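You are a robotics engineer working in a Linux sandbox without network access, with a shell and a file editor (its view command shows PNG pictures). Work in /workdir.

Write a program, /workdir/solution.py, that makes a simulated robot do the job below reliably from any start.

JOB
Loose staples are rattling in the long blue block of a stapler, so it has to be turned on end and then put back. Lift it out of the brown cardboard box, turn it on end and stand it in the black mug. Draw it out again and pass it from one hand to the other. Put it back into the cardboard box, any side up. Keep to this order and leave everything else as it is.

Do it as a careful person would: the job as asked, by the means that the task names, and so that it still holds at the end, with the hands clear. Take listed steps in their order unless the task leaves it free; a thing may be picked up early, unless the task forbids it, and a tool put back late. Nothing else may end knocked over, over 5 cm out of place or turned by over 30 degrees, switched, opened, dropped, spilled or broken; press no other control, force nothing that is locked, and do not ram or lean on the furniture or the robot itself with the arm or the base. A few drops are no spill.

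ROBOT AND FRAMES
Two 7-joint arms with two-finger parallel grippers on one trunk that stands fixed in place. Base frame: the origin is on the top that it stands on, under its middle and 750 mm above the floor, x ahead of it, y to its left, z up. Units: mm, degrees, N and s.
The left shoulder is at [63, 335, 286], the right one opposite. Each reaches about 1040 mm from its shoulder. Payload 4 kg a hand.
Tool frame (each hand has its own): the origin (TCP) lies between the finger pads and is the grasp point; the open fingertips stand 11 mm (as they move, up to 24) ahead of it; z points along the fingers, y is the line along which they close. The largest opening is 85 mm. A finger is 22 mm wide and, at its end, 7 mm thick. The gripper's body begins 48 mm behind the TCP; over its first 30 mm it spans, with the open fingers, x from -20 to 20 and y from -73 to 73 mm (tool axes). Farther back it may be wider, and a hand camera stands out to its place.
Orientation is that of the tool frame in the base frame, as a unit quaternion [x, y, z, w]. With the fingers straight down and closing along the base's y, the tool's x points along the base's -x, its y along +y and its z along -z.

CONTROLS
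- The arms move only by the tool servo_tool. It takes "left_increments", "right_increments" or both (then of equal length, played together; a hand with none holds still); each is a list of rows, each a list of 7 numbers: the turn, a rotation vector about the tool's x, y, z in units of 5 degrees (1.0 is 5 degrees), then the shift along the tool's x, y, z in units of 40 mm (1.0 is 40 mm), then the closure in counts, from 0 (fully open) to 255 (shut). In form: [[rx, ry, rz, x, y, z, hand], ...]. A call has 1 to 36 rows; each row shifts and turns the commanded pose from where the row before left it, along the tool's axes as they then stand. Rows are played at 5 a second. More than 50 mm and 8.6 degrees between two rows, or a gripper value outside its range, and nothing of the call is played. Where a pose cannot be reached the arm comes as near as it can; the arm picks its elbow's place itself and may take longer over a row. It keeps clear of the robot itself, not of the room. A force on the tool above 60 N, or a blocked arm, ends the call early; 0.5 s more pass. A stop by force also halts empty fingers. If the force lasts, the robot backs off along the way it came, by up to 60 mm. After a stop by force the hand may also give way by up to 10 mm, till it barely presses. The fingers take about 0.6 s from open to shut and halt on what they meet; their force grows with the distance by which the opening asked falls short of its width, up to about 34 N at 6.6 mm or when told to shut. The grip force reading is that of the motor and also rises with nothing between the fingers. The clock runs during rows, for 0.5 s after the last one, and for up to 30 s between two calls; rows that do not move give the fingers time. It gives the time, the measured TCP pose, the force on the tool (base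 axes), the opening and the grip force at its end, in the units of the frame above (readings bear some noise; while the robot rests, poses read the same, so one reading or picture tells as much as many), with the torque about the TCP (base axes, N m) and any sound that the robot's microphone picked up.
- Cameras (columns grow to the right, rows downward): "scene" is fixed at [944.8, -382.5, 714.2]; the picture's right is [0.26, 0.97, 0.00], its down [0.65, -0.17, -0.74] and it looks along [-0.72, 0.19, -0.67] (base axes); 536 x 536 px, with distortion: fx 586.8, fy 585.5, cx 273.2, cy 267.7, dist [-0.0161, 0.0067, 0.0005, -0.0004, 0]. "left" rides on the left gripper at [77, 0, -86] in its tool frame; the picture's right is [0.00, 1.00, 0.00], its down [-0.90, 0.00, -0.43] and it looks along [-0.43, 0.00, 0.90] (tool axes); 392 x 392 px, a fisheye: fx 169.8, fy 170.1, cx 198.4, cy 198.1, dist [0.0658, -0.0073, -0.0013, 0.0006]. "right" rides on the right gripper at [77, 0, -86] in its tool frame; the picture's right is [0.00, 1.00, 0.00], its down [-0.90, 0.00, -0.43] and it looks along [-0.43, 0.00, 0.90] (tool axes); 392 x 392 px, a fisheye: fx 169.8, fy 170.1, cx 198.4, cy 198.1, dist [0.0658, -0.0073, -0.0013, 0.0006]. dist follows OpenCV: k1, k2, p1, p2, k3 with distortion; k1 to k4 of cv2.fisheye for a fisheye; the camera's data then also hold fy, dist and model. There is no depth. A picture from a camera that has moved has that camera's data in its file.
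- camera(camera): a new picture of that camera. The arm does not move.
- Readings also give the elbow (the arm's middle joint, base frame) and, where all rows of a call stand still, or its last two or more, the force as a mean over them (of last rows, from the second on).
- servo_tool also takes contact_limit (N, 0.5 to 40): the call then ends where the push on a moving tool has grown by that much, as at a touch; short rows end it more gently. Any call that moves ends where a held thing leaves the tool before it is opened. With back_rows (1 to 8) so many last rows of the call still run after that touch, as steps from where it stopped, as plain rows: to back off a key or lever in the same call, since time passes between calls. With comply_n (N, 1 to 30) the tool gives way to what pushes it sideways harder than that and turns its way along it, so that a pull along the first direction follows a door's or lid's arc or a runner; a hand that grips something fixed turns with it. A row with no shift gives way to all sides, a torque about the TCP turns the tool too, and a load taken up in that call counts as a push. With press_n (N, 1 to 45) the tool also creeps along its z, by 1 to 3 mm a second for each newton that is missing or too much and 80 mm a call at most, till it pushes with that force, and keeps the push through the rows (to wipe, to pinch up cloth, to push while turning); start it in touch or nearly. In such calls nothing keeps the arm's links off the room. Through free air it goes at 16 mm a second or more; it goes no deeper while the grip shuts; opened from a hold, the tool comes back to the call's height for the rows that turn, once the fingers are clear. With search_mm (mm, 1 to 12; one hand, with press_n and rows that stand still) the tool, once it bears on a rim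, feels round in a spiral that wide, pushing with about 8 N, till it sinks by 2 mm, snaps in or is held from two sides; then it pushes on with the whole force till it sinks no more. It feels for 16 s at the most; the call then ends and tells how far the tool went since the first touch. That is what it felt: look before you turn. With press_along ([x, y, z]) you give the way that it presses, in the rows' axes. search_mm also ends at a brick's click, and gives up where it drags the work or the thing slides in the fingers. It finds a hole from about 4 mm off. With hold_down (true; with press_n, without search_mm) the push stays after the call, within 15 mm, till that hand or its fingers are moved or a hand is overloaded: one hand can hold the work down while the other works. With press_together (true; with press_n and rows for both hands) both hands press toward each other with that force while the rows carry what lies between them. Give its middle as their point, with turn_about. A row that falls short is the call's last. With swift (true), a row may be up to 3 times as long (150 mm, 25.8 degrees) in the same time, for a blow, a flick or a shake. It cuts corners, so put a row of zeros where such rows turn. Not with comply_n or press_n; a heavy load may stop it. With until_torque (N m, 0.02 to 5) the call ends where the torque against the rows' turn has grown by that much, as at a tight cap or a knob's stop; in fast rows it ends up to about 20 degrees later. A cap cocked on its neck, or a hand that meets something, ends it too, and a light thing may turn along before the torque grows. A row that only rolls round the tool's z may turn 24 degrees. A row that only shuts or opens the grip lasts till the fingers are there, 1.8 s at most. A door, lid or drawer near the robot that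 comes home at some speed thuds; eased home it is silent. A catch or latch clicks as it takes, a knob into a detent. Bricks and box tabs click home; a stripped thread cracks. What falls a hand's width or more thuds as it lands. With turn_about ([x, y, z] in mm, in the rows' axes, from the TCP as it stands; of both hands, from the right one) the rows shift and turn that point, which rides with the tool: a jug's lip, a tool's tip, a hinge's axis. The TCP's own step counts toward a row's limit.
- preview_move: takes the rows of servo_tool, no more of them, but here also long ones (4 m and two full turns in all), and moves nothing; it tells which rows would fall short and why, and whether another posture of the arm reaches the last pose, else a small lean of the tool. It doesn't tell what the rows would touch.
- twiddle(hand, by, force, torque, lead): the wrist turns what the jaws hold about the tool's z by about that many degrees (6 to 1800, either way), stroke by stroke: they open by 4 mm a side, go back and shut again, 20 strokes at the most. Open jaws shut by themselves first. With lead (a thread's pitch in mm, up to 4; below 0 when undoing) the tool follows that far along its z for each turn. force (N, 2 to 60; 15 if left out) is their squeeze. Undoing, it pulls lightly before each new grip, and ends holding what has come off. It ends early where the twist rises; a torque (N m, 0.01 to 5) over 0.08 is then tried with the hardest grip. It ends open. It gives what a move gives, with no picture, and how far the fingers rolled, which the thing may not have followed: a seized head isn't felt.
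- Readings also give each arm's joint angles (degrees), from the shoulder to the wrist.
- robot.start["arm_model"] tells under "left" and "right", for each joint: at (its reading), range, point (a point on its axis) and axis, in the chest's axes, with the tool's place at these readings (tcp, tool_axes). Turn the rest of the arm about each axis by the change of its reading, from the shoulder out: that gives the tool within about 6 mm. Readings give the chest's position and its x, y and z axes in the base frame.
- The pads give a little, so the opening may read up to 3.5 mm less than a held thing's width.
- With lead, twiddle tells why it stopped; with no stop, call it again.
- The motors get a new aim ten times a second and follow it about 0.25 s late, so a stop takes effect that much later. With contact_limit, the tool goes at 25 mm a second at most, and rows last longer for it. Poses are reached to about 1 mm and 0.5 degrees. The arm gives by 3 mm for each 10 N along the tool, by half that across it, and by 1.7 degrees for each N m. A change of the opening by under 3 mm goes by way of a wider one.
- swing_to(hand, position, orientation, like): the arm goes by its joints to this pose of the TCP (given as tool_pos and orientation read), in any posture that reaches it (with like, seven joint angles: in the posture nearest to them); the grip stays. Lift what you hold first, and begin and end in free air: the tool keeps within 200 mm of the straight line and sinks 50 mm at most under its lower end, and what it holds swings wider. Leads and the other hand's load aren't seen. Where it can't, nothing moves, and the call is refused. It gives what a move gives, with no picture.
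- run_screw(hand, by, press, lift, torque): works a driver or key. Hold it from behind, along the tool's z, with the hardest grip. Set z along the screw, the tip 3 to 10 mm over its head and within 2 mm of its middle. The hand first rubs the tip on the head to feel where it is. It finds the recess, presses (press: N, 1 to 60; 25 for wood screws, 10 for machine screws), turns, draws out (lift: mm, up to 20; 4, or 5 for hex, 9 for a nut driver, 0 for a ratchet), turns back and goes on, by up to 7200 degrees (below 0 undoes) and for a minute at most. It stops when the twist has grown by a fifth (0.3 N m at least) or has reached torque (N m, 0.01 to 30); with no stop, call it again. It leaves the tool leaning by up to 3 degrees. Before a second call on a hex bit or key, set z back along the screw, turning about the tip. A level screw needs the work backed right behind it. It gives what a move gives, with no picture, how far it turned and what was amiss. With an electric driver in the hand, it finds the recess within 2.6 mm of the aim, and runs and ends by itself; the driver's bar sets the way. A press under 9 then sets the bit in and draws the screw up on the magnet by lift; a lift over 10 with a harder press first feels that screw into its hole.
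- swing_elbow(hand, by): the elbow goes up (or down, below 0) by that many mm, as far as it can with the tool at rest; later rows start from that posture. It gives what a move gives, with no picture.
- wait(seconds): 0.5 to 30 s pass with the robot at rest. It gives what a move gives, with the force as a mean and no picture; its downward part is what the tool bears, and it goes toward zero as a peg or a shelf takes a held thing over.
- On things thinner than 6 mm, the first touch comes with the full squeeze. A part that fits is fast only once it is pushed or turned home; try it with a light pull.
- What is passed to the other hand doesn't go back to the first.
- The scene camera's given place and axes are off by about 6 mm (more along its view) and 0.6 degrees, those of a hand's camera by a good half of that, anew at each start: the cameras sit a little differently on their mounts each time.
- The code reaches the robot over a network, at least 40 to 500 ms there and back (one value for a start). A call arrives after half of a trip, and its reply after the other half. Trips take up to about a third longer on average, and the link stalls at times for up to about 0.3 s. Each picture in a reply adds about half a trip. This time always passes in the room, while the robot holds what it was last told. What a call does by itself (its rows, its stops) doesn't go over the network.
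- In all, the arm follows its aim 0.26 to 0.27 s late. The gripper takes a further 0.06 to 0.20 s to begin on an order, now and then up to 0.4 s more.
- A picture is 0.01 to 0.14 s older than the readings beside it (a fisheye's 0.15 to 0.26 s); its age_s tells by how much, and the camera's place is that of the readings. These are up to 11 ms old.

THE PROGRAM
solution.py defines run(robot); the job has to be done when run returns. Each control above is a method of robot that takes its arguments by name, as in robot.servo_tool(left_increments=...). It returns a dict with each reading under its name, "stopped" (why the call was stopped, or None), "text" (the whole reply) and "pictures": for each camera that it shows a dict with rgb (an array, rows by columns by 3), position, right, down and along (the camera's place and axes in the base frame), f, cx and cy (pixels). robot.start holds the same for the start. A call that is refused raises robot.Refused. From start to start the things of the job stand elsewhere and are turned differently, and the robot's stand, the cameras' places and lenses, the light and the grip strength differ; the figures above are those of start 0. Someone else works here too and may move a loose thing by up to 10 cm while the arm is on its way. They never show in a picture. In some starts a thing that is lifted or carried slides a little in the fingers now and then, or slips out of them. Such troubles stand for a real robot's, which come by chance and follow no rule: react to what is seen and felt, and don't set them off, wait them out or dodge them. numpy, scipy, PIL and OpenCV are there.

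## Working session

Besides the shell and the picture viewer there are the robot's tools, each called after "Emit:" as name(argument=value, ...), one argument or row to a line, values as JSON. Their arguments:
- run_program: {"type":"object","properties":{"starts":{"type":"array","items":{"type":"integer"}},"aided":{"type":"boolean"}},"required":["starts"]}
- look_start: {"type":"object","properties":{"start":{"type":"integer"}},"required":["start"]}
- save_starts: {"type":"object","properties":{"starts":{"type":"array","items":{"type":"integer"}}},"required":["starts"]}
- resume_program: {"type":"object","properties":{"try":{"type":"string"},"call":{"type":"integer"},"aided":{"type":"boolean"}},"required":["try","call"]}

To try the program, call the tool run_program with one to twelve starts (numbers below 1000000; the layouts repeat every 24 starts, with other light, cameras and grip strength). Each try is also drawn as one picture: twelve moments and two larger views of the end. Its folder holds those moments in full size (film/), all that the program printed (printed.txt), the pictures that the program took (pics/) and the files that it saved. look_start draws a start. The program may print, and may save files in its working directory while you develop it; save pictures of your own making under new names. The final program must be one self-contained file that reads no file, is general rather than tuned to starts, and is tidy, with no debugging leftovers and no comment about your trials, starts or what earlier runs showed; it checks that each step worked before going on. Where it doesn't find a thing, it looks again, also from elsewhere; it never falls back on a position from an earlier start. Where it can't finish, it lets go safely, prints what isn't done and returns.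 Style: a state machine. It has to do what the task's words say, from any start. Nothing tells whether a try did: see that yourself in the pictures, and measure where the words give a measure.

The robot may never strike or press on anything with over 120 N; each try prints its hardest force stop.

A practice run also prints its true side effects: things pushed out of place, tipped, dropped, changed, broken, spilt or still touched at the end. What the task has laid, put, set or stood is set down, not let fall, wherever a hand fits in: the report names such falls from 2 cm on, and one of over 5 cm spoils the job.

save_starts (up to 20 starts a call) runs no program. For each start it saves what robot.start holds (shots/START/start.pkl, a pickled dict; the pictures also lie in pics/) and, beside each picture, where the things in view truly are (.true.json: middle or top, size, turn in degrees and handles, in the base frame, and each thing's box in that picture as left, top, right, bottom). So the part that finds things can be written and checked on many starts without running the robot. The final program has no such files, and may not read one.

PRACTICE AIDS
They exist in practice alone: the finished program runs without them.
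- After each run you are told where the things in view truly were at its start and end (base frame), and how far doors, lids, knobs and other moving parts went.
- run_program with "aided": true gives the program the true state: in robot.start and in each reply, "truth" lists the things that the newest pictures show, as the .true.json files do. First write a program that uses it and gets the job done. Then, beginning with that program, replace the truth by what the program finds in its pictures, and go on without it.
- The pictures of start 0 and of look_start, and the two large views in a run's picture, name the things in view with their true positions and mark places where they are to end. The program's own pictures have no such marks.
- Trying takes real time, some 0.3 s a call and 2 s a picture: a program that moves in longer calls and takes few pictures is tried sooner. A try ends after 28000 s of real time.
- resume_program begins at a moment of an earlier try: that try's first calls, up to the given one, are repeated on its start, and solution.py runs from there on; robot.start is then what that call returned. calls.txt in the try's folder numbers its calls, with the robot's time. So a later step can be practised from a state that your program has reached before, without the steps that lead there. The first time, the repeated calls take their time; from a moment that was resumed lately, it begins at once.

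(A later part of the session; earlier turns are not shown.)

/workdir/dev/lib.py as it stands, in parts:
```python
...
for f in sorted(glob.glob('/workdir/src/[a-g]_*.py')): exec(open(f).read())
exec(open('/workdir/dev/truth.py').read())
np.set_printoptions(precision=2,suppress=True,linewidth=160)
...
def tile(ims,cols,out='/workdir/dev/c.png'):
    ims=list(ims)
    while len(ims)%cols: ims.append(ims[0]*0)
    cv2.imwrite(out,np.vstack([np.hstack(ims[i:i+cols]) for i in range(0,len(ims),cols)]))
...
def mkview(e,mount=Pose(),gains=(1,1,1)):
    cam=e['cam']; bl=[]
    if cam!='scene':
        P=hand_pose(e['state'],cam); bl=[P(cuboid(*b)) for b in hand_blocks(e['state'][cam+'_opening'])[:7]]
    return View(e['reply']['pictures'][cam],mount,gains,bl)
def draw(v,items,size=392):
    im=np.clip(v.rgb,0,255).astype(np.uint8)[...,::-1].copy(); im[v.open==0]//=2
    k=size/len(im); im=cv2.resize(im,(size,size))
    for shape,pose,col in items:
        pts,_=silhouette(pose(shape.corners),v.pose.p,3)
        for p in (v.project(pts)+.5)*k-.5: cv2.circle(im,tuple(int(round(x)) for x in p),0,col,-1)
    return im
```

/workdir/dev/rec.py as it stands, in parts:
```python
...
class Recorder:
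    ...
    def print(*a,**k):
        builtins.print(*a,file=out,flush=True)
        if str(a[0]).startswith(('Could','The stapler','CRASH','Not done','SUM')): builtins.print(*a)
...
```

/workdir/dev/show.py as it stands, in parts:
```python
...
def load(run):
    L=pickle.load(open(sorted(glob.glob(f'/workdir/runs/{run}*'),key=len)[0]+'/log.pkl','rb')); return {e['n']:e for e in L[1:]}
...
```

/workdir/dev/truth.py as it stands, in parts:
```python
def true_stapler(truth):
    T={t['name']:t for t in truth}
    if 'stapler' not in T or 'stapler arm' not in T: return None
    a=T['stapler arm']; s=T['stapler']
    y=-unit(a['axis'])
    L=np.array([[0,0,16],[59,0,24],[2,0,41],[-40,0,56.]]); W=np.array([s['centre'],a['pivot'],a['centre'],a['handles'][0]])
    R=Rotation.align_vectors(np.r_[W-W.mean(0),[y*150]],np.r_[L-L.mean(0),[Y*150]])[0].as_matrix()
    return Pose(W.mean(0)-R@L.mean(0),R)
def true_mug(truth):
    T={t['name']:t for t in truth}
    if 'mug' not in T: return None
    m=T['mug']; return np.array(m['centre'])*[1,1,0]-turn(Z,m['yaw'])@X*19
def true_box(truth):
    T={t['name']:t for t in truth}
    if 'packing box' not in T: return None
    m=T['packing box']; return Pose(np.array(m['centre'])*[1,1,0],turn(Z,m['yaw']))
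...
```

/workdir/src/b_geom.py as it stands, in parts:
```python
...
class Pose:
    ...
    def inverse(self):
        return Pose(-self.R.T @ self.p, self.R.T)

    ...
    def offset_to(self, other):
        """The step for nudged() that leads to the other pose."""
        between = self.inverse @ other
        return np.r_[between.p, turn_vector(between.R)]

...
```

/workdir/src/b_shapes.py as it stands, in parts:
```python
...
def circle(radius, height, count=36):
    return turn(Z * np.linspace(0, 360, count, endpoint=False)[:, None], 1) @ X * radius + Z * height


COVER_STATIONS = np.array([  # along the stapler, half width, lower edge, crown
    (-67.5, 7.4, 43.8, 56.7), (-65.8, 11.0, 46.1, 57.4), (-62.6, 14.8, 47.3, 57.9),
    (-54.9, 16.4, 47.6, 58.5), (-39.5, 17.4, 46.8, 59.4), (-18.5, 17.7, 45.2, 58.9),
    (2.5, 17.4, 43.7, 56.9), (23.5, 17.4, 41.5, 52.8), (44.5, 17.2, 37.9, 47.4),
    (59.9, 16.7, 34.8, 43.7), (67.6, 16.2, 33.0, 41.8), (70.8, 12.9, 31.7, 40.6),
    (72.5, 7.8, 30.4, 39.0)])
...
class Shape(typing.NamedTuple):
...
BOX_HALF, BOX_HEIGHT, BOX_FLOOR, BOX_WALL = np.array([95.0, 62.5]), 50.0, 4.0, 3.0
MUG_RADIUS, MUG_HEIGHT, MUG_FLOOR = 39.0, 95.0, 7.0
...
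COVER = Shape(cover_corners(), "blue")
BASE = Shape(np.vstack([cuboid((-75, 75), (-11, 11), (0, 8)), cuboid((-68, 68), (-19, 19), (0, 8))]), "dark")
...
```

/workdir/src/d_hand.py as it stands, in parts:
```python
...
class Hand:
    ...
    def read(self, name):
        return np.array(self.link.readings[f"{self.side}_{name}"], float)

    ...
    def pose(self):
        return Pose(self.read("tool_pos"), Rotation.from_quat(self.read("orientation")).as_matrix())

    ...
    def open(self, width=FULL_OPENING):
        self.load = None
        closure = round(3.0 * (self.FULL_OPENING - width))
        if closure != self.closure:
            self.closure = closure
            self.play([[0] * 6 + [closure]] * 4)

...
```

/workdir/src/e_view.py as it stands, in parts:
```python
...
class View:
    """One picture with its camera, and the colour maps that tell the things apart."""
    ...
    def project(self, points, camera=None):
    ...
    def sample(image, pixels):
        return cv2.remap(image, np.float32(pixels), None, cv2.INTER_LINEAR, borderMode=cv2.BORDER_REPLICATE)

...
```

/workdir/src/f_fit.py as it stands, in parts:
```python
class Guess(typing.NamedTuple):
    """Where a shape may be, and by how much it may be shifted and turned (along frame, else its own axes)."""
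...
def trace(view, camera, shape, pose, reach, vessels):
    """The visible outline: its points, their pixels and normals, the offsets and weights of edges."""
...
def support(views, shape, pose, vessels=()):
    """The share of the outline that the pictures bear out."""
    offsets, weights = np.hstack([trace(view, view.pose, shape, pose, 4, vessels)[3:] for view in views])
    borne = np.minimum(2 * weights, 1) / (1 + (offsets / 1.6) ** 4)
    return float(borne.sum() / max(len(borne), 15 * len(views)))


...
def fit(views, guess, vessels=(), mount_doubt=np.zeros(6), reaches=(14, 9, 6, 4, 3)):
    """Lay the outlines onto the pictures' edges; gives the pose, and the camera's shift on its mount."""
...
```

```bash
cd /workdir && grep -E 'S\*|STOP|Could' runs/027_start1028/log.txt | cut -c1-190 | awk '{k=$2$3$4$5} k!=p{print} {p=k}' | head -20; for r in runs/020_start1 runs/020_start7; do echo $r;  grep -E 'S\*|STOP|Could' $r/log.txt | cut -c1-190 | awk '{k=$2$3$4$5} k!=p{print} {p=k}' | head -8; done; cat dev/exp_inject.py | head -120; cat dev/plan.py
```

```text
      S* [560. -30.   4.] [ 0.  1. -0.] [0. 0. 1.] arm [-0.0]
      S* [561. -37.  43.] [-0.    0.96 -0.3 ] [0.01 0.3  0.96] arm [-0.0] dS [-1.7 -0.9 -2.  -0.1  0.1 -0.2] grip [-37.  -0.  49.] 22 dM [-0.  -1.9] dB [0.1 0.8]
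      S* [559. -42. 143.] [-0.    0.93 -0.36] [0.01 0.36 0.93] arm [-0.0] dS [-1.9 -0.9 -2.9 -0.   0.3 -0.3] grip [-37.   0.  48.] 25 dM [-0.  -1.9] dB [0.1 0.8]
      S* [ 690. -278.  193.] [-0.  0. -1.] [-0.71  0.71  0.  ] arm [-0.0] dS [-1.9 -0.8 -3.3 -0.1 -0.1 -0.1] grip [-38.  -0.  48.] 25 dM [ 4.  -3.5] dB [0.1 0.8]
      S* [ 693. -282.  192.] [-0.01  0.01 -1.  ] [-0.71  0.71  0.01] arm [-0.0] dS [-2.3 -0.6 -3.5 -0.1  0.2  0. ] grip [-38.   0.  49.] 25 dM [ 3.8 -3.2] dB [0.1 0.8]
  #38 99 ser r n=27 p=[662 -250 119] F=[-0.1 -0.1 0.1] op=35.4 J=[36 55 2 98 86 62 30] ez=529 STOP: the force on the tool changed by as much as was asked
      S* [ 695. -283.   82.] [ 0.01 -0.01 -1.  ] [-0.71  0.71 -0.02] arm [-0.0] dS [ 0.3 -0.7 -4.2 -0.5 -0.4 -0.1] dM [ 3.8 -3.2] dB [0.1 0.8]
      S* [ 694. -282.  101.] [-0.1   0.11 -0.99] [-0.68  0.71  0.15] arm [-0.0] dS [ 1.3 -2.3  0.5 -2.5 -2.8  0.4] grip [-52.  -0.  55.] 45 dM [ 3.8 -3.2] dB [0.1 0.8]
Could not take up the stapler: the stapler slipped out of the right hand.
      S* [ 693. -282.   82.] [-0.1   0.07 -0.99] [-0.67  0.73  0.12] arm [-0.0] dM [ 3.8 -3.2] dB [0.1 0.8]
      S* [ 692. -282.  120.] [-0.1   0.07 -0.99] [-0.67  0.73  0.12] arm [-0.0] dS [ 1.2 -1.  -1.1 -1.  -3.3  0.2] grip [-39.  -0.  49.] 58 dM [ 0.3 -2.9] dB [-0.1 -0. ]
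      S* [ 692. -282.  196.] [-0.1   0.07 -0.99] [-0.67  0.73  0.12] arm [-0.0] dS [ 0.  -1.3 -4.  -1.  -1.7  0.1] grip [-39.  -0.  49.] 58 dM [ 0.3 -2.9] dB [-0.1 -0. ]
      S* [559. -48. 139.] [ 0.    0.64 -0.77] [0.01 0.77 0.64] arm [-0.0] dS [-0.4 -1.4 -3.  -1.  -1.5 -0.4] grip [-41.   0.  52.] 58 dM [ 0.3 -2.9] dB [-0.1 -0. ]
      S* [559. -48. 139.] [-0.    0.64 -0.77] [0.01 0.77 0.64] arm [-0.0] dS [-0.7 -1.2 -3.2 -1.  -1.3 -0.5] grip [-42.   1.  52.] 58 dM [ 0.3 -2.9] dB [-0.1 -0. ]
      S* [562. -49. 139.] [ 0.01  0.64 -0.77] [0.   0.77 0.64] arm [-0.0] dS [-0.9 -0.5 -5.1 -0.1 -2.   0. ] grip [14.  0. 43.] -9 dM [ 0.3 -2.9] dB [-0.1 -0. ]
      S* [558. -29.  95.] [ 0.    1.   -0.04] [0.01 0.04 1.  ] arm [-0.0] dS [-0.  -0.7 -4.4 -0.5 -3.1 -0.5] grip [13. -0. 44.] -9 dM [ 0.3 -2.9] dB [-0.1 -0. ]
  #95 235 ser l n=19 p=[561 -14 48] F=[0.4 -0.4 0.3] op=34.7 J=[40 52 20 78 -34 51 -98] ez=539 STOP: the force on the tool changed by as much as was asked
      S* [561. -28.   4.] [-0.01  1.    0.  ] [ 0. -0.  1.] arm [-0.0] dM [ 0.3 -2.9] dB [ 0.1 -1. ]
runs/020_start1
runs/020_start7

# each start gets one scenario, by its scene camera's focal length
_job_run=run
def run(robot):
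    key=round(float(sum(robot.start['pictures']['scene']['position'])),1)
    name=PLAN[key]; print('SUM scenario',name)
    job=Job(robot); sc=job.scene; link=sc.camera.link; done=[]
    def once(owner,method,action,when=lambda *a:True,before=False):
        orig=getattr(owner,method)
        def f(*a,**k):
            go=not done.count(action) and when(*a)
            if go and before: done.append(action); action(*a)
            r=orig(*a,**k)
            if go and not before: done.append(action); action(*a)
            return r
        setattr(owner,method,f)
    def drop(hand):
        link.call('servo_tool',**{hand.side+'_increments':[[0]*6+[60]]*4+[[0]*6+[255]]*5})
    def put(S):
        def f(*a):
            h=sc.holder(); T=S()@h.load.inverse; h.travel(T.shifted(Z*60)); h.move(T); drop(h); h.check_load()
        return f
    st=lambda s:(lambda *a: job.to_do[0] is s)
    for what in name.split('+'):
        if what=='mugmoved': once(job,'survey',lambda:setattr(sc,'mug',sc.mug.shifted([55,-70,0] if sc.mug.p[0]<520 else [-70,-55,0])))
        if what=='mugmoved2': once(job,'survey',lambda:setattr(sc,'mug',sc.mug.shifted([-18,-20,0])))
        if what=='boxmoved': once(job,'survey',lambda:(setattr(sc,'box',sc.box.shifted([60,-10,0])),setattr(sc,'stapler',sc.stapler.shifted([60,-10,0]))))
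        if what=='boxmovedlate': once(job,'pass_over',lambda:setattr(sc,'box',sc.box.shifted([-50,-40,0])))
        if what=='mugmovedfull': once(job,'stand_in_mug',lambda:(setattr(sc,'mug',sc.mug.shifted([40,-40,0])),setattr(sc,'stapler',sc.stapler.shifted([40,-40,0])),job.giver.move(job.giver.pose.shifted(Z*120)),job.giver.park()))
        if what=='droplift': once(job,'lift',lambda h,g:drop(h),st(State.STAND_IN_MUG))
        if what=='dropdraw': once(job,'lift',lambda h,g:drop(h),st(State.PASS_OVER))
        if what=='dropoffer': once(job.scene,'track_load',lambda h:drop(h),lambda h:job.to_do[0] is State.PASS_OVER and np.linalg.norm((h.pose.p-sc.box.p)[:2])<80)
        if what=='droptaker': once(job,'pass_over',lambda:drop(job.taker))
        if what=='side': once(job,'lift',put(lambda:Pose(sc.box.p+Z*62,sc.box.R@turn(X,62*SIDE)@turn(Y,8))@Pose(-STAPLER_MIDDLE)),st(State.STAND_IN_MUG))
        if what.startswith('lay'):
            _,stage,where=what.split('-')
            def lay(*a,where=where):
                h=sc.holder(); at={'box':sc.box.p+Z*95,'wall':sc.box.p+Z*95+X*20,'near':sc.box.p+Z*95-X*20,'table':sc.box.p+[160,-30,72]}[where]
                C=[Pose(at,sc.box.R@turn(Z,hd+d)@turn(X,r)@turn(Y,t))@Pose(-STAPLER_MIDDLE)@h.load.inverse for hd in(0,180) for d in ((0,) if where!='table' else (0,45,90,135)) for r in(92,-92) for t in(0,10,-10)]
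                T=max(C,key=lambda T:min(h.ease(T.shifted(Z*60),T),h.lowest(T)-(12 if where=='table' else 35)))
                print('SUM ease',h.ease(T.shifted(Z*60),T))
                h.travel(T.shifted(Z*60)); h.move(T); drop(h); del job.to_do[:('mug','pass','put').index(stage)]; h.check_load()
            once(job,'lift',lay,st(State.STAND_IN_MUG))
        if what=='table': once(job,'lift',put(lambda:Pose([sc.box.p[0]+150,-100,90],turn(Z,60)@turn(Y,50))@Pose(-STAPLER_MIDDLE)),st(State.STAND_IN_MUG))
        if what=='mirror': job.GRIPS={**job.GRIPS,State.STAND_IN_MUG:[g for g in TURNING_GRIPS if g.tool.p[0]>0]}
        if what=='regrip':
            _lift=job.lift; seen=[]
            def lift(h,g):
                if job.to_do[0] not in seen: seen.append(job.to_do[0]); g=Grip(g.tool.shifted(X*20),g.opening,g.widths)
                return _lift(h,g)
            job.lift=lift
    job.run()
SIDE=-1
import sys,pickle
P={}
for a in sys.argv[1:]:
    s,n=a.split('='); P[round(float(sum(pickle.load(open(f'/workdir/shots/{s}/start.pkl','rb'))['pictures']['scene']['position'])),1)]=n
assert len(P)==len(sys.argv)-1
open('/workdir/dev/inj.py','w').write(open('/workdir/dev/exp_inject.py').read()+f'PLAN={P}\n')grep: runs/020_start1/log.txt: No such file or directory
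grep: runs/020_start7/log.txt: No such file or directory
```

```bash
cd /workdir && cat dev/lib.py | head -40; cat dev/truth.py | head -40; cat > dev/t19.py <<'E'
import sys,pickle,numpy as np,cv2
sys.path.insert(0,'/workdir')
import importlib.util
src=''.join(open(f'/workdir/src/{n}.py').read() for n in 'a_head b_geom b_shapes e_view f_fit c_arm d_hand g_job'.split())+open('/workdir/dev/truth.py').read()
exec(src)
L=pickle.load(open('/workdir/runs/027_start1022/log.pkl','rb'))
ims=[]
for e in L:
    if e['n'] in (51,74,145,147):
        pic=e['reply']['pictures']['right']; c=e['calib']
        v=View(pic,Pose(c[0],c[1]),c[2]); S=true_stapler(e['reply']['truth'])
        cam=S.inverse(v.pose.p); print(e['n'],cam.round())
        y=np.sign(cam[1])*10
        g=np.dstack(np.meshgrid(np.arange(-90,90,.25),[y],np.arange(75,-15,-.25),indexing='ij')).reshape(720,3,360) if 0 else None
        xs,zs=np.meshgrid(np.arange(-90,90,.25),np.arange(75,-15,-.25))
        P=np.dstack([xs,np.full_like(xs,y),zs])
        im=np.clip(255*(v.sample(v.rgb,v.project(S(P)))/255)**0.6,0,255).astype(np.uint8).copy()
        for z in range(-10,75,10): cv2.line(im,(0,(75-z)*4),(12,(75-z)*4),(255,255,0),1); cv2.putText(im,str(z),(14,(75-z)*4+4),0,.35,(255,255,0))
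        for x in range(-80,90,10):
            for z in range(0,70,10): cv2.circle(im,((x+90)*4,(75-z)*4),1,(0,255,0),-1)
            cv2.putText(im,str(x),((x+90)*4-10,355),0,.35,(255,255,0))
        ims.append(im)
cv2.imwrite('/tmp/a.png',np.vstack([np.hstack(ims[:2]),np.hstack(ims[2:])])[...,::-1])
E
python3 dev/t19.py
```

```text
import pickle, glob, os, sys, json
for f in sorted(glob.glob('/workdir/src/[a-g]_*.py')): exec(open(f).read())
exec(open('/workdir/dev/truth.py').read())
np.set_printoptions(precision=2,suppress=True,linewidth=160)
def shot(s):
    d=pickle.load(open(f'/workdir/shots/{s}/start.pkl','rb')); T=[]
    for c in ('scene','left','right'): T+=json.load(open(f'/workdir/shots/{s}/pics/000_{c}.true.json'))['things']
    d['truth']=T; return d
def tile(ims,cols,out='/workdir/dev/c.png'):
    ims=list(ims)
    while len(ims)%cols: ims.append(ims[0]*0)
    cv2.imwrite(out,np.vstack([np.hstack(ims[i:i+cols]) for i in range(0,len(ims),cols)]))
def hand_pose(st,side): return Pose(st[side+'_tool_pos'],Rotation.from_quat(st[side+'_orientation']).as_matrix())
def balance(pic):
    v=View(pic); g=np.stack(np.meshgrid(np.arange(250,700,5.),np.arange(-400,100,5.),[0.]),-1)[:,:,0]
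    px=v.project(g); c=v.sample(v.rgb,px)[v.shows(px)&((px[...,1]<230)|(not v.fisheye))]; cl=np.median(c,0); return np.clip(cl.mean()/cl,.8,1.25)
def mkview(e,mount=Pose(),gains=(1,1,1)):
    cam=e['cam']; bl=[]
    if cam!='scene':
        P=hand_pose(e['state'],cam); bl=[P(cuboid(*b)) for b in hand_blocks(e['state'][cam+'_opening'])[:7]]
    return View(e['reply']['pictures'][cam],mount,gains,bl)
def draw(v,items,size=392):
    im=np.clip(v.rgb,0,255).astype(np.uint8)[...,::-1].copy(); im[v.open==0]//=2
    k=size/len(im); im=cv2.resize(im,(size,size))
    for shape,pose,col in items:
        pts,_=silhouette(pose(shape.corners),v.pose.p,3)
        for p in (v.project(pts)+.5)*k-.5: cv2.circle(im,tuple(int(round(x)) for x in p),0,col,-1)
    return im
def true_stapler(truth):
    T={t['name']:t for t in truth}
    if 'stapler' not in T or 'stapler arm' not in T: return None
    a=T['stapler arm']; s=T['stapler']
    y=-unit(a['axis'])
    L=np.array([[0,0,16],[59,0,24],[2,0,41],[-40,0,56.]]); W=np.array([s['centre'],a['pivot'],a['centre'],a['handles'][0]])
    R=Rotation.align_vectors(np.r_[W-W.mean(0),[y*150]],np.r_[L-L.mean(0),[Y*150]])[0].as_matrix()
    return Pose(W.mean(0)-R@L.mean(0),R)
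def true_mug(truth):
    T={t['name']:t for t in truth}
    if 'mug' not in T: return None
    m=T['mug']; return np.array(m['centre'])*[1,1,0]-turn(Z,m['yaw'])@X*19
def true_box(truth):
    T={t['name']:t for t in truth}
    if 'packing box' not in T: return None
    m=T['packing box']; return Pose(np.array(m['centre'])*[1,1,0],turn(Z,m['yaw']))
def side_grip(u,n,th):
    return Pose([u,0,n],turn(Y,-th)@np.diag([1.,-1,-1]))
51 [-64. 123.   8.]
74 [-98.  77.  14.]
145 [-37.  69.  19.]
147 [-37.  69.  20.]
```

View /tmp/a.png

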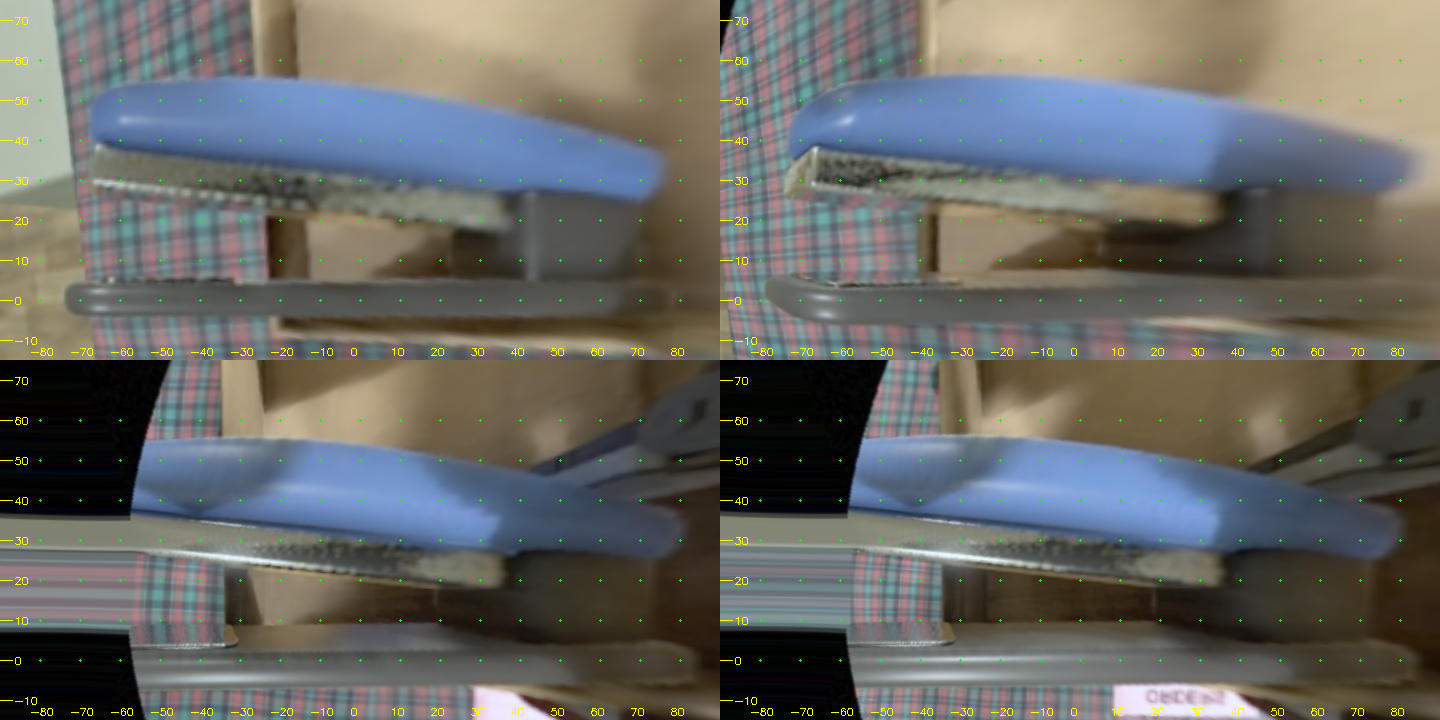

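```bash
cd /workdir && cat dev/shape.py; ls runs/*/log.pkl | wc -l; ls -d runs/* | sed 's/_start.*//' | uniq -c | tr '\n' ' '; nproc; free -g | head -2; cat dev/summ.py | head -30
```

```text
exec(open('/workdir/dev/lib.py').read())
from scipy.optimize import least_squares
from scipy.sparse import lil_matrix
U=np.array([0,.012,.035,.09,.2,.35,.5,.65,.8,.91,.965,.988,1.])
def cover(q):
    u=q[0]+(q[1]-q[0])*U; w,t,b=q[2:15],q[15:28],q[28:41]; s=q[41]
    prof=np.array([[1,0],[1,s],[q[42],q[43]],[q[44],q[45]],[0,1]])
    prof=np.r_[prof,prof[-2::-1]*[-1,1]]
    return np.array([[u[i],w[i]*a,b[i]+(t[i]-b[i])*c] for i in range(len(U)) for a,c in prof])
w0=np.array([8,11,14,16,17,17.5,17.5,17,16,15,13,11,8.]); t0=np.array([50,53,55,56,57,57,56,53,48,44,41,39,36.]); b0=np.array([42,42,42,42,41.5,40,38.5,36,32,29,28,28,28.])
q0=np.r_[-69,72,w0,t0,b0,.4,.85,.75,.5,.94]
BOXP=cuboid((-95,95),(-62.5,62.5),(0,50))
obs=[]; g=0
def add(pic,S,B,g): obs.append(dict(v=View(pic),S=S,B=B,g=g))
for s in range(40):
    d=shot(s); B=true_box(d['truth']); add(d['pictures']['scene'],B.shifted(Z*4),B,g); g+=1
for r in sorted(glob.glob('/workdir/runs/009_*')):
    L=pickle.load(open(r+'/log.pkl','rb')); B=true_box(L[0]['reply']['truth'])
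    for e in L[1:]:
        if e['note'] in('box','pre','at') and e['cam']=='right': add(e['reply']['pictures']['right'],B.shifted(Z*4),B,g)
    g+=1
B=Pose([460,-80,0],turn(Z,90))
for tag,cam,r in pickle.load(open('/workdir/runs/003_start0/log.pkl','rb')):
    if cam=='right' and not tag.startswith('mug'): add(r['pictures'][cam],B.shifted(Z*4),B,g)
g+=1
G=g; x=np.r_[q0,np.zeros(6*G)]; nq=len(q0)
def contour(C,eye):
    rays=unit(C-eye); flat=rays@turn_onto(Z,rays.mean(0)); flat=flat[:,:2]/flat[:,2:]
    idx=cv2.convexHull(np.float32(flat),returnPoints=False)[:,0]; out=[]
    for a,b in zip(idx,np.roll(idx,-1)):
        n=max(1,int(np.linalg.norm(rays[a]-rays[b])*np.linalg.norm(C[a]-eye)/3))
        out+=[(a,b,(k+.5)/n) for k in range(n)]
    o=np.array(out); return o[:,0].astype(int),o[:,1].astype(int),o[:,2:]
def parts(q):
    C=cover(q); return C
for it,reach in enumerate([9,6,4,3,3,2,2]):
    C=cover(x[:nq]); M=[]
    for o in obs:
        v=o['v']; cam=v.given.nudged(x[nq+6*o['g']:][:6])
        for name,P,pose,col in (('c',C,o['S'],'blue'),('b',BOXP,o['B'],'brown')):
            W=pose(P); a,b,t=contour(W,cam.p)
            p=W[a]+(W[b]-W[a])*t; px=v.project(p,cam); d=unit(v.project(p+unit(W[b]-W[a])*.1,cam)-px); n=np.c_[d[:,1],-d[:,0]]
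            off,wt=v.edges(col,px,n,reach); wt=wt*v.shows(px)
            if name=='c': wt=wt*((abs(P[a,0]-P[b,0])<45))
            else: wt=wt*.6
            M.append((o,name,pose,a,b,t,px+n*off[:,None],n,wt))
    def res(x):
        C=cover(x[:nq]); out=[]
        for o,name,pose,a,b,t,tg,n,wt in M:
            P=C if name=='c' else BOXP; cam=o['v'].given.nudged(x[nq+6*o['g']:][:6])
            out.append(((o['v'].project(pose(P[a]+(P[b]-P[a])*t),cam)-tg)*n).sum(1)*wt)
        q=x[:nq]; dq=q-q0
        reg=[dq[:41]*.1,dq[41:]*10]+[np.diff(dq[k:k+13],2)*.7 for k in (2,15,28)]
        return np.concatenate(out+reg+[(x[nq:].reshape(-1,6)/[5,5,5,.5,.5,.5]).ravel()*.7])
    r0=res(x); J=np.zeros((len(r0),len(x)))
    grp=np.concatenate([np.full(len(m[-1]),m[0]['g']) for m in M]+[np.full(nq+33,-1),np.repeat(np.arange(G),6)])
    for k in range(3):
        r0=res(x)
        for j in range(nq):
            e=np.zeros(len(x)); e[j]=.01; J[:,j]=(res(x+e)-r0)/.01
        for j in range(6):
            e=np.zeros(len(x)); e[nq+j::6]=.01; d=(res(x+e)-r0)/.01; m=grp>=0; J[np.nonzero(m)[0],nq+6*grp[m]+j]=d[m]
        w=1/(1+(r0/(reach*.25))**2); w[-(nq+33+6*G):]=1
        x=x-np.linalg.solve(J.T@(J*w[:,None]),J.T@(w*r0))
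    print(reach,np.median(abs(r0[r0!=0])))
q=x[:nq]; print('u',q[0]+(q[1]-q[0])*U); print('w',q[2:15]); print('t',q[15:28]); print('b',q[28:41]); print(q[41:])
print(x[nq:].reshape(-1,6)[40:]); print(x[nq:].reshape(-1,6)[:40].std(0),x[nq:].reshape(-1,6)[:40].mean(0))
pickle.dump((x,nq),open('/workdir/dev/shape.pkl','wb'))
99
      1 runs/003       1 runs/004       1 runs/005       1 runs/006       1 runs/007       1 runs/008      12 runs/009       1 runs/010       1 runs/011       1 runs/012       1 runs/013      10 runs/014       6 runs/015       4 runs/016       7 runs/017       6 runs/018      12 runs/019       6 runs/020       6 runs/021       6 runs/022       6 runs/023      12 runs/024      12 runs/025      12 runs/026       2 runs/027 2
               total        used        free      shared  buff/cache   available
Mem:               3           0           3           0           0           3
import pickle, json, sys, numpy as np, os
for s in sorted(int(x) for x in os.listdir('shots')):
    d=pickle.load(open(f'shots/{s}/start.pkl','rb'))
    T={}
    for c in ['scene','left','right']:
        for t in json.load(open(f'shots/{s}/pics/000_{c}.true.json'))['things']:
            T.setdefault(t['name'],t)
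    def f(n):
        t=T.get(n)
        return None if t is None else (t['centre'],t.get('size'),t.get('yaw'))
    print(s,'st',f('stapler'),'box',f('packing box'),'mug',f('mug'), T['mug'].get('handles'))
    print('    L',d['left_tool_pos'],'R',d['right_tool_pos'],'chest',d['chest position'],'cam',d['pictures']['scene']['position'], [n for n in T if n not in('stapler','packing box','mug','stapler arm')])
```

```bash
cd /workdir && cat > dev/t20.py <<'E'
exec(open('/workdir/dev/lib.py').read())
D=[]
for r in sorted(glob.glob('/workdir/runs/027*')+glob.glob('/workdir/runs/024*')[:6]+glob.glob('/workdir/runs/02[123]*')[::2]):
    for e in pickle.load(open(r+'/log.pkl','rb'))[1:]:
        if e['cam']=='scene' or not e['calib'] or not np.any(e['calib'][0]): continue
        T=e['reply'].get('truth'); S=true_stapler(T); B=true_box(T); M=true_mug(T)
        if S is None or B is None: continue
        if 'find_mug' in e['note']: continue
        v=mkview(e,Pose(e['calib'][0],e['calib'][1]),e['calib'][2])
        c=S.inverse(v.pose.p)-[0,0,48]; el=math.degrees(math.atan2(abs(c[1]),c[2]))
        if np.linalg.norm(c)>380: continue
        ves=[(BOX_HEIGHT,lambda p,B=B:(np.abs(B.inverse(p)[...,:2])<BOX_HALF).all(-1))]
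        if M is not None: ves.append((MUG_HEIGHT,lambda p,M=M:np.linalg.norm((p-M)[...,:2],axis=-1)<MUG_RADIUS))
        k=0 if el<12 else 1 if el<30 else 2 if el<60 else 3
        if sum(d[0]==k for d in D)<200: D.append((k,v,S,ves,r))
G=[[d for d in D if d[0]==k] for k in range(4)]; print([len(g) for g in G])
G=[g[::max(1,len(g)//30)] for g in G]
base=COVER.corners
def shape(a,d0,d1):
    sk=[(x,s*h*a,low-np.interp(x,(-60,70),(d0,d1))) for x,h,low,c in COVER_STATIONS for s in(1,-1)]
    return Shape(np.vstack([base,sk]),'blue')
for a,d0,d1 in [(1,0,0),(.6,8,4),(.8,8,4),(.9,8,4),(1,8,4),(.8,6,2),(.9,6,2),(.8,10,4),(.8,8,2),(.8,8,6),(.7,10,6)]:
    sh=shape(a,d0,d1); out=[]
    for g in G:
        s=[];E=[]
        for k,v,S,ves,r in g:
            p=fit([v],Guess(sh,S,(4,4,4,2,2,2)),ves)[0]
            o,w=trace(v,v.pose,sh,p,4,ves)[3:]
            s.append([support([v],sh,p,ves),(np.minimum(abs(o),3)*w).sum()/max(w.sum(),1)]); E.append(S.offset_to(p)[:3])
        out.append(f'{np.mean(s,0).round(2)} z{np.mean(E,0)[2]:+.1f} e{np.linalg.norm(E,axis=1).mean():.1f}')
    print(a,d0,d1,*out,sep=' | ')
E
time python3 dev/t20.py
```

```text
[200, 43, 3, 26]
1 | 0 | 0 | [0.93 0.41] z-1.1 e2.2 | [0.95 0.29] z-0.4 e1.4 | [0.95 0.38] z+0.9 e2.4 | [0.81 0.76] z-1.5 e2.8
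0.6 | 8 | 4 | [0.91 0.47] z-1.0 e2.2 | [0.95 0.29] z-0.4 e1.4 | [0.96 0.36] z+0.8 e2.3 | [0.64 0.96] z-1.4 e2.6
0.8 | 8 | 4 | [0.91 0.47] z-0.9 e2.3 | [0.95 0.29] z-0.4 e1.3 | [0.96 0.35] z+0.6 e2.2 | [0.63 0.96] z-1.2 e2.6
0.9 | 8 | 4 | [0.91 0.45] z-0.9 e2.4 | [0.95 0.33] z-0.7 e1.6 | [0.94 0.41] z-0.3 e3.0 | [0.62 0.97] z-1.1 e2.6
1 | 8 | 4 | [0.92 0.43] z-0.9 e2.5 | [0.94 0.44] z-1.6 e2.2 | [0.92 0.56] z-0.9 e4.2 | [0.62 0.96] z-1.3 e2.6
0.8 | 6 | 2 | [0.92 0.44] z-0.9 e2.2 | [0.95 0.29] z-0.4 e1.3 | [0.95 0.39] z+0.7 e2.3 | [0.68 0.95] z-1.2 e2.5
0.9 | 6 | 2 | [0.92 0.44] z-0.9 e2.2 | [0.95 0.3 ] z-0.5 e1.4 | [0.95 0.37] z+0.4 e2.3 | [0.67 0.96] z-1.2 e2.4
0.8 | 10 | 4 | [0.9  0.48] z-0.9 e2.3 | [0.95 0.3 ] z-0.5 e1.4 | [0.95 0.37] z+0.2 e2.5 | [0.62 0.94] z-1.6 e2.7
0.8 | 8 | 2 | [0.92 0.44] z-0.9 e2.2 | [0.95 0.29] z-0.4 e1.3 | [0.96 0.35] z+0.6 e2.2 | [0.65 0.97] z-1.6 e2.6
0.8 | 8 | 6 | [0.89 0.52] z-1.0 e2.3 | [0.95 0.29] z-0.4 e1.3 | [0.96 0.35] z+0.4 e2.3 | [0.61 0.9 ] z-1.0 e2.7
0.7 | 10 | 6 | [0.89 0.52] z-1.0 e2.2 | [0.95 0.3 ] z-0.4 e1.4 | [0.95 0.38] z+0.6 e2.2 | [0.63 0.81] z-2.2 e2.7
real	1m8.203s
user	1m1.608s
sys	0m5.714s
```

```bash
cd /workdir && cat > dev/t21.py <<'E'
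exec(open('/workdir/dev/lib.py').read())
L=pickle.load(open('/workdir/runs/027_start1022/log.pkl','rb'))
sk=[(x,s*h*.8,low-np.interp(x,(-60,70),(8,4))) for x,h,low,c in COVER_STATIONS for s in(1,-1)]
sh=Shape(np.vstack([COVER.corners,sk]),'blue')
ims=[]
for e in L[1:]:
    if e['n'] in (46,51,74,145):
        v=mkview(e,Pose(e['calib'][0],e['calib'][1]),e['calib'][2]); S=true_stapler(e['reply']['truth'])
        print(e['calib'][0],[ (t['name'],t['centre'],t['size']) for t in e['reply']['truth'] if 'stapler' in t['name']])
        im=draw(v,[(COVER,S,(0,255,0)),(sh,S,(0,0,255)),(BASE,S,(0,255,255))],1176)
        c=np.clip((v.project(S([0,0,30]))*3).astype(int),350,1176-350); ims.append(im[c[1]-350:c[1]+350,c[0]-350:c[0]+350])
tile(ims,2,'/tmp/a.png')
E
python3 dev/t21.py
```

```text
Traceback (most recent call last):
  File "/workdir/dev/t21.py", line 9, in <module>
    print(e['calib'][0],[ (t['name'],t['centre'],t['size']) for t in e['reply']['truth'] if 'stapler' in t['name']])
                                                 ~^^^^^^^^
KeyError: 'size'
```

View /tmp/a.png

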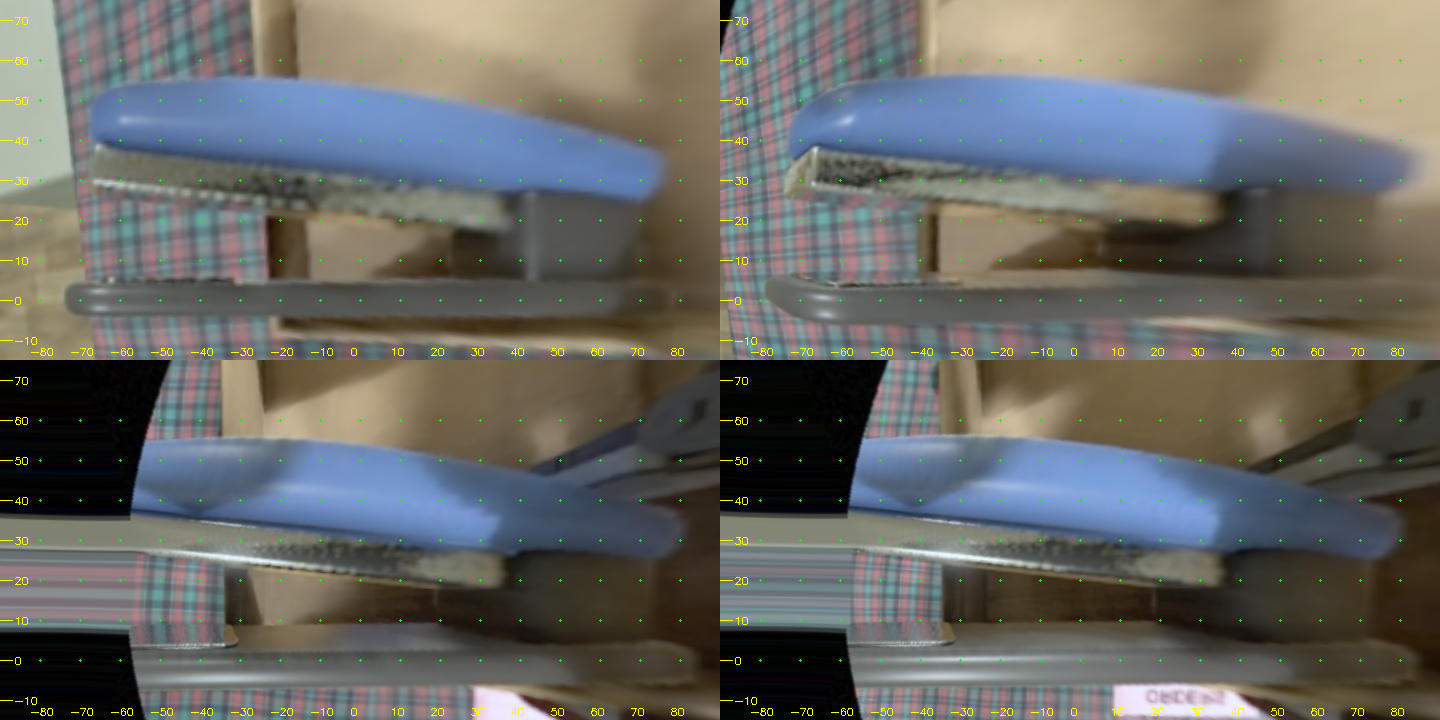

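```bash
cd /workdir && sed -i "s/t\['size'\]/t.get('size')/" dev/t21.py && python3 dev/t21.py
```

```text
[ 0.67  1.79 -3.01] [('stapler', [563.0, -100.0, 58.0], [150.0, 38.0, 32.0]), ('stapler arm', [560.0, -75.0, 56.0], None)]
[ 0.67  1.79 -3.01] [('stapler', [563.0, -100.0, 58.0], [150.0, 38.0, 32.0]), ('stapler arm', [560.0, -75.0, 56.0], None)]
[ 0.67  1.79 -3.01] [('stapler', [564.0, -101.0, 59.0], [150.0, 38.0, 32.0]), ('stapler arm', [560.0, -76.0, 58.0], None)]
[ 0.67  1.79 -3.01] [('stapler', [555.0, -115.0, 84.0], [150.0, 38.0, 32.0]), ('stapler arm', [555.0, -90.0, 85.0], None)]
```

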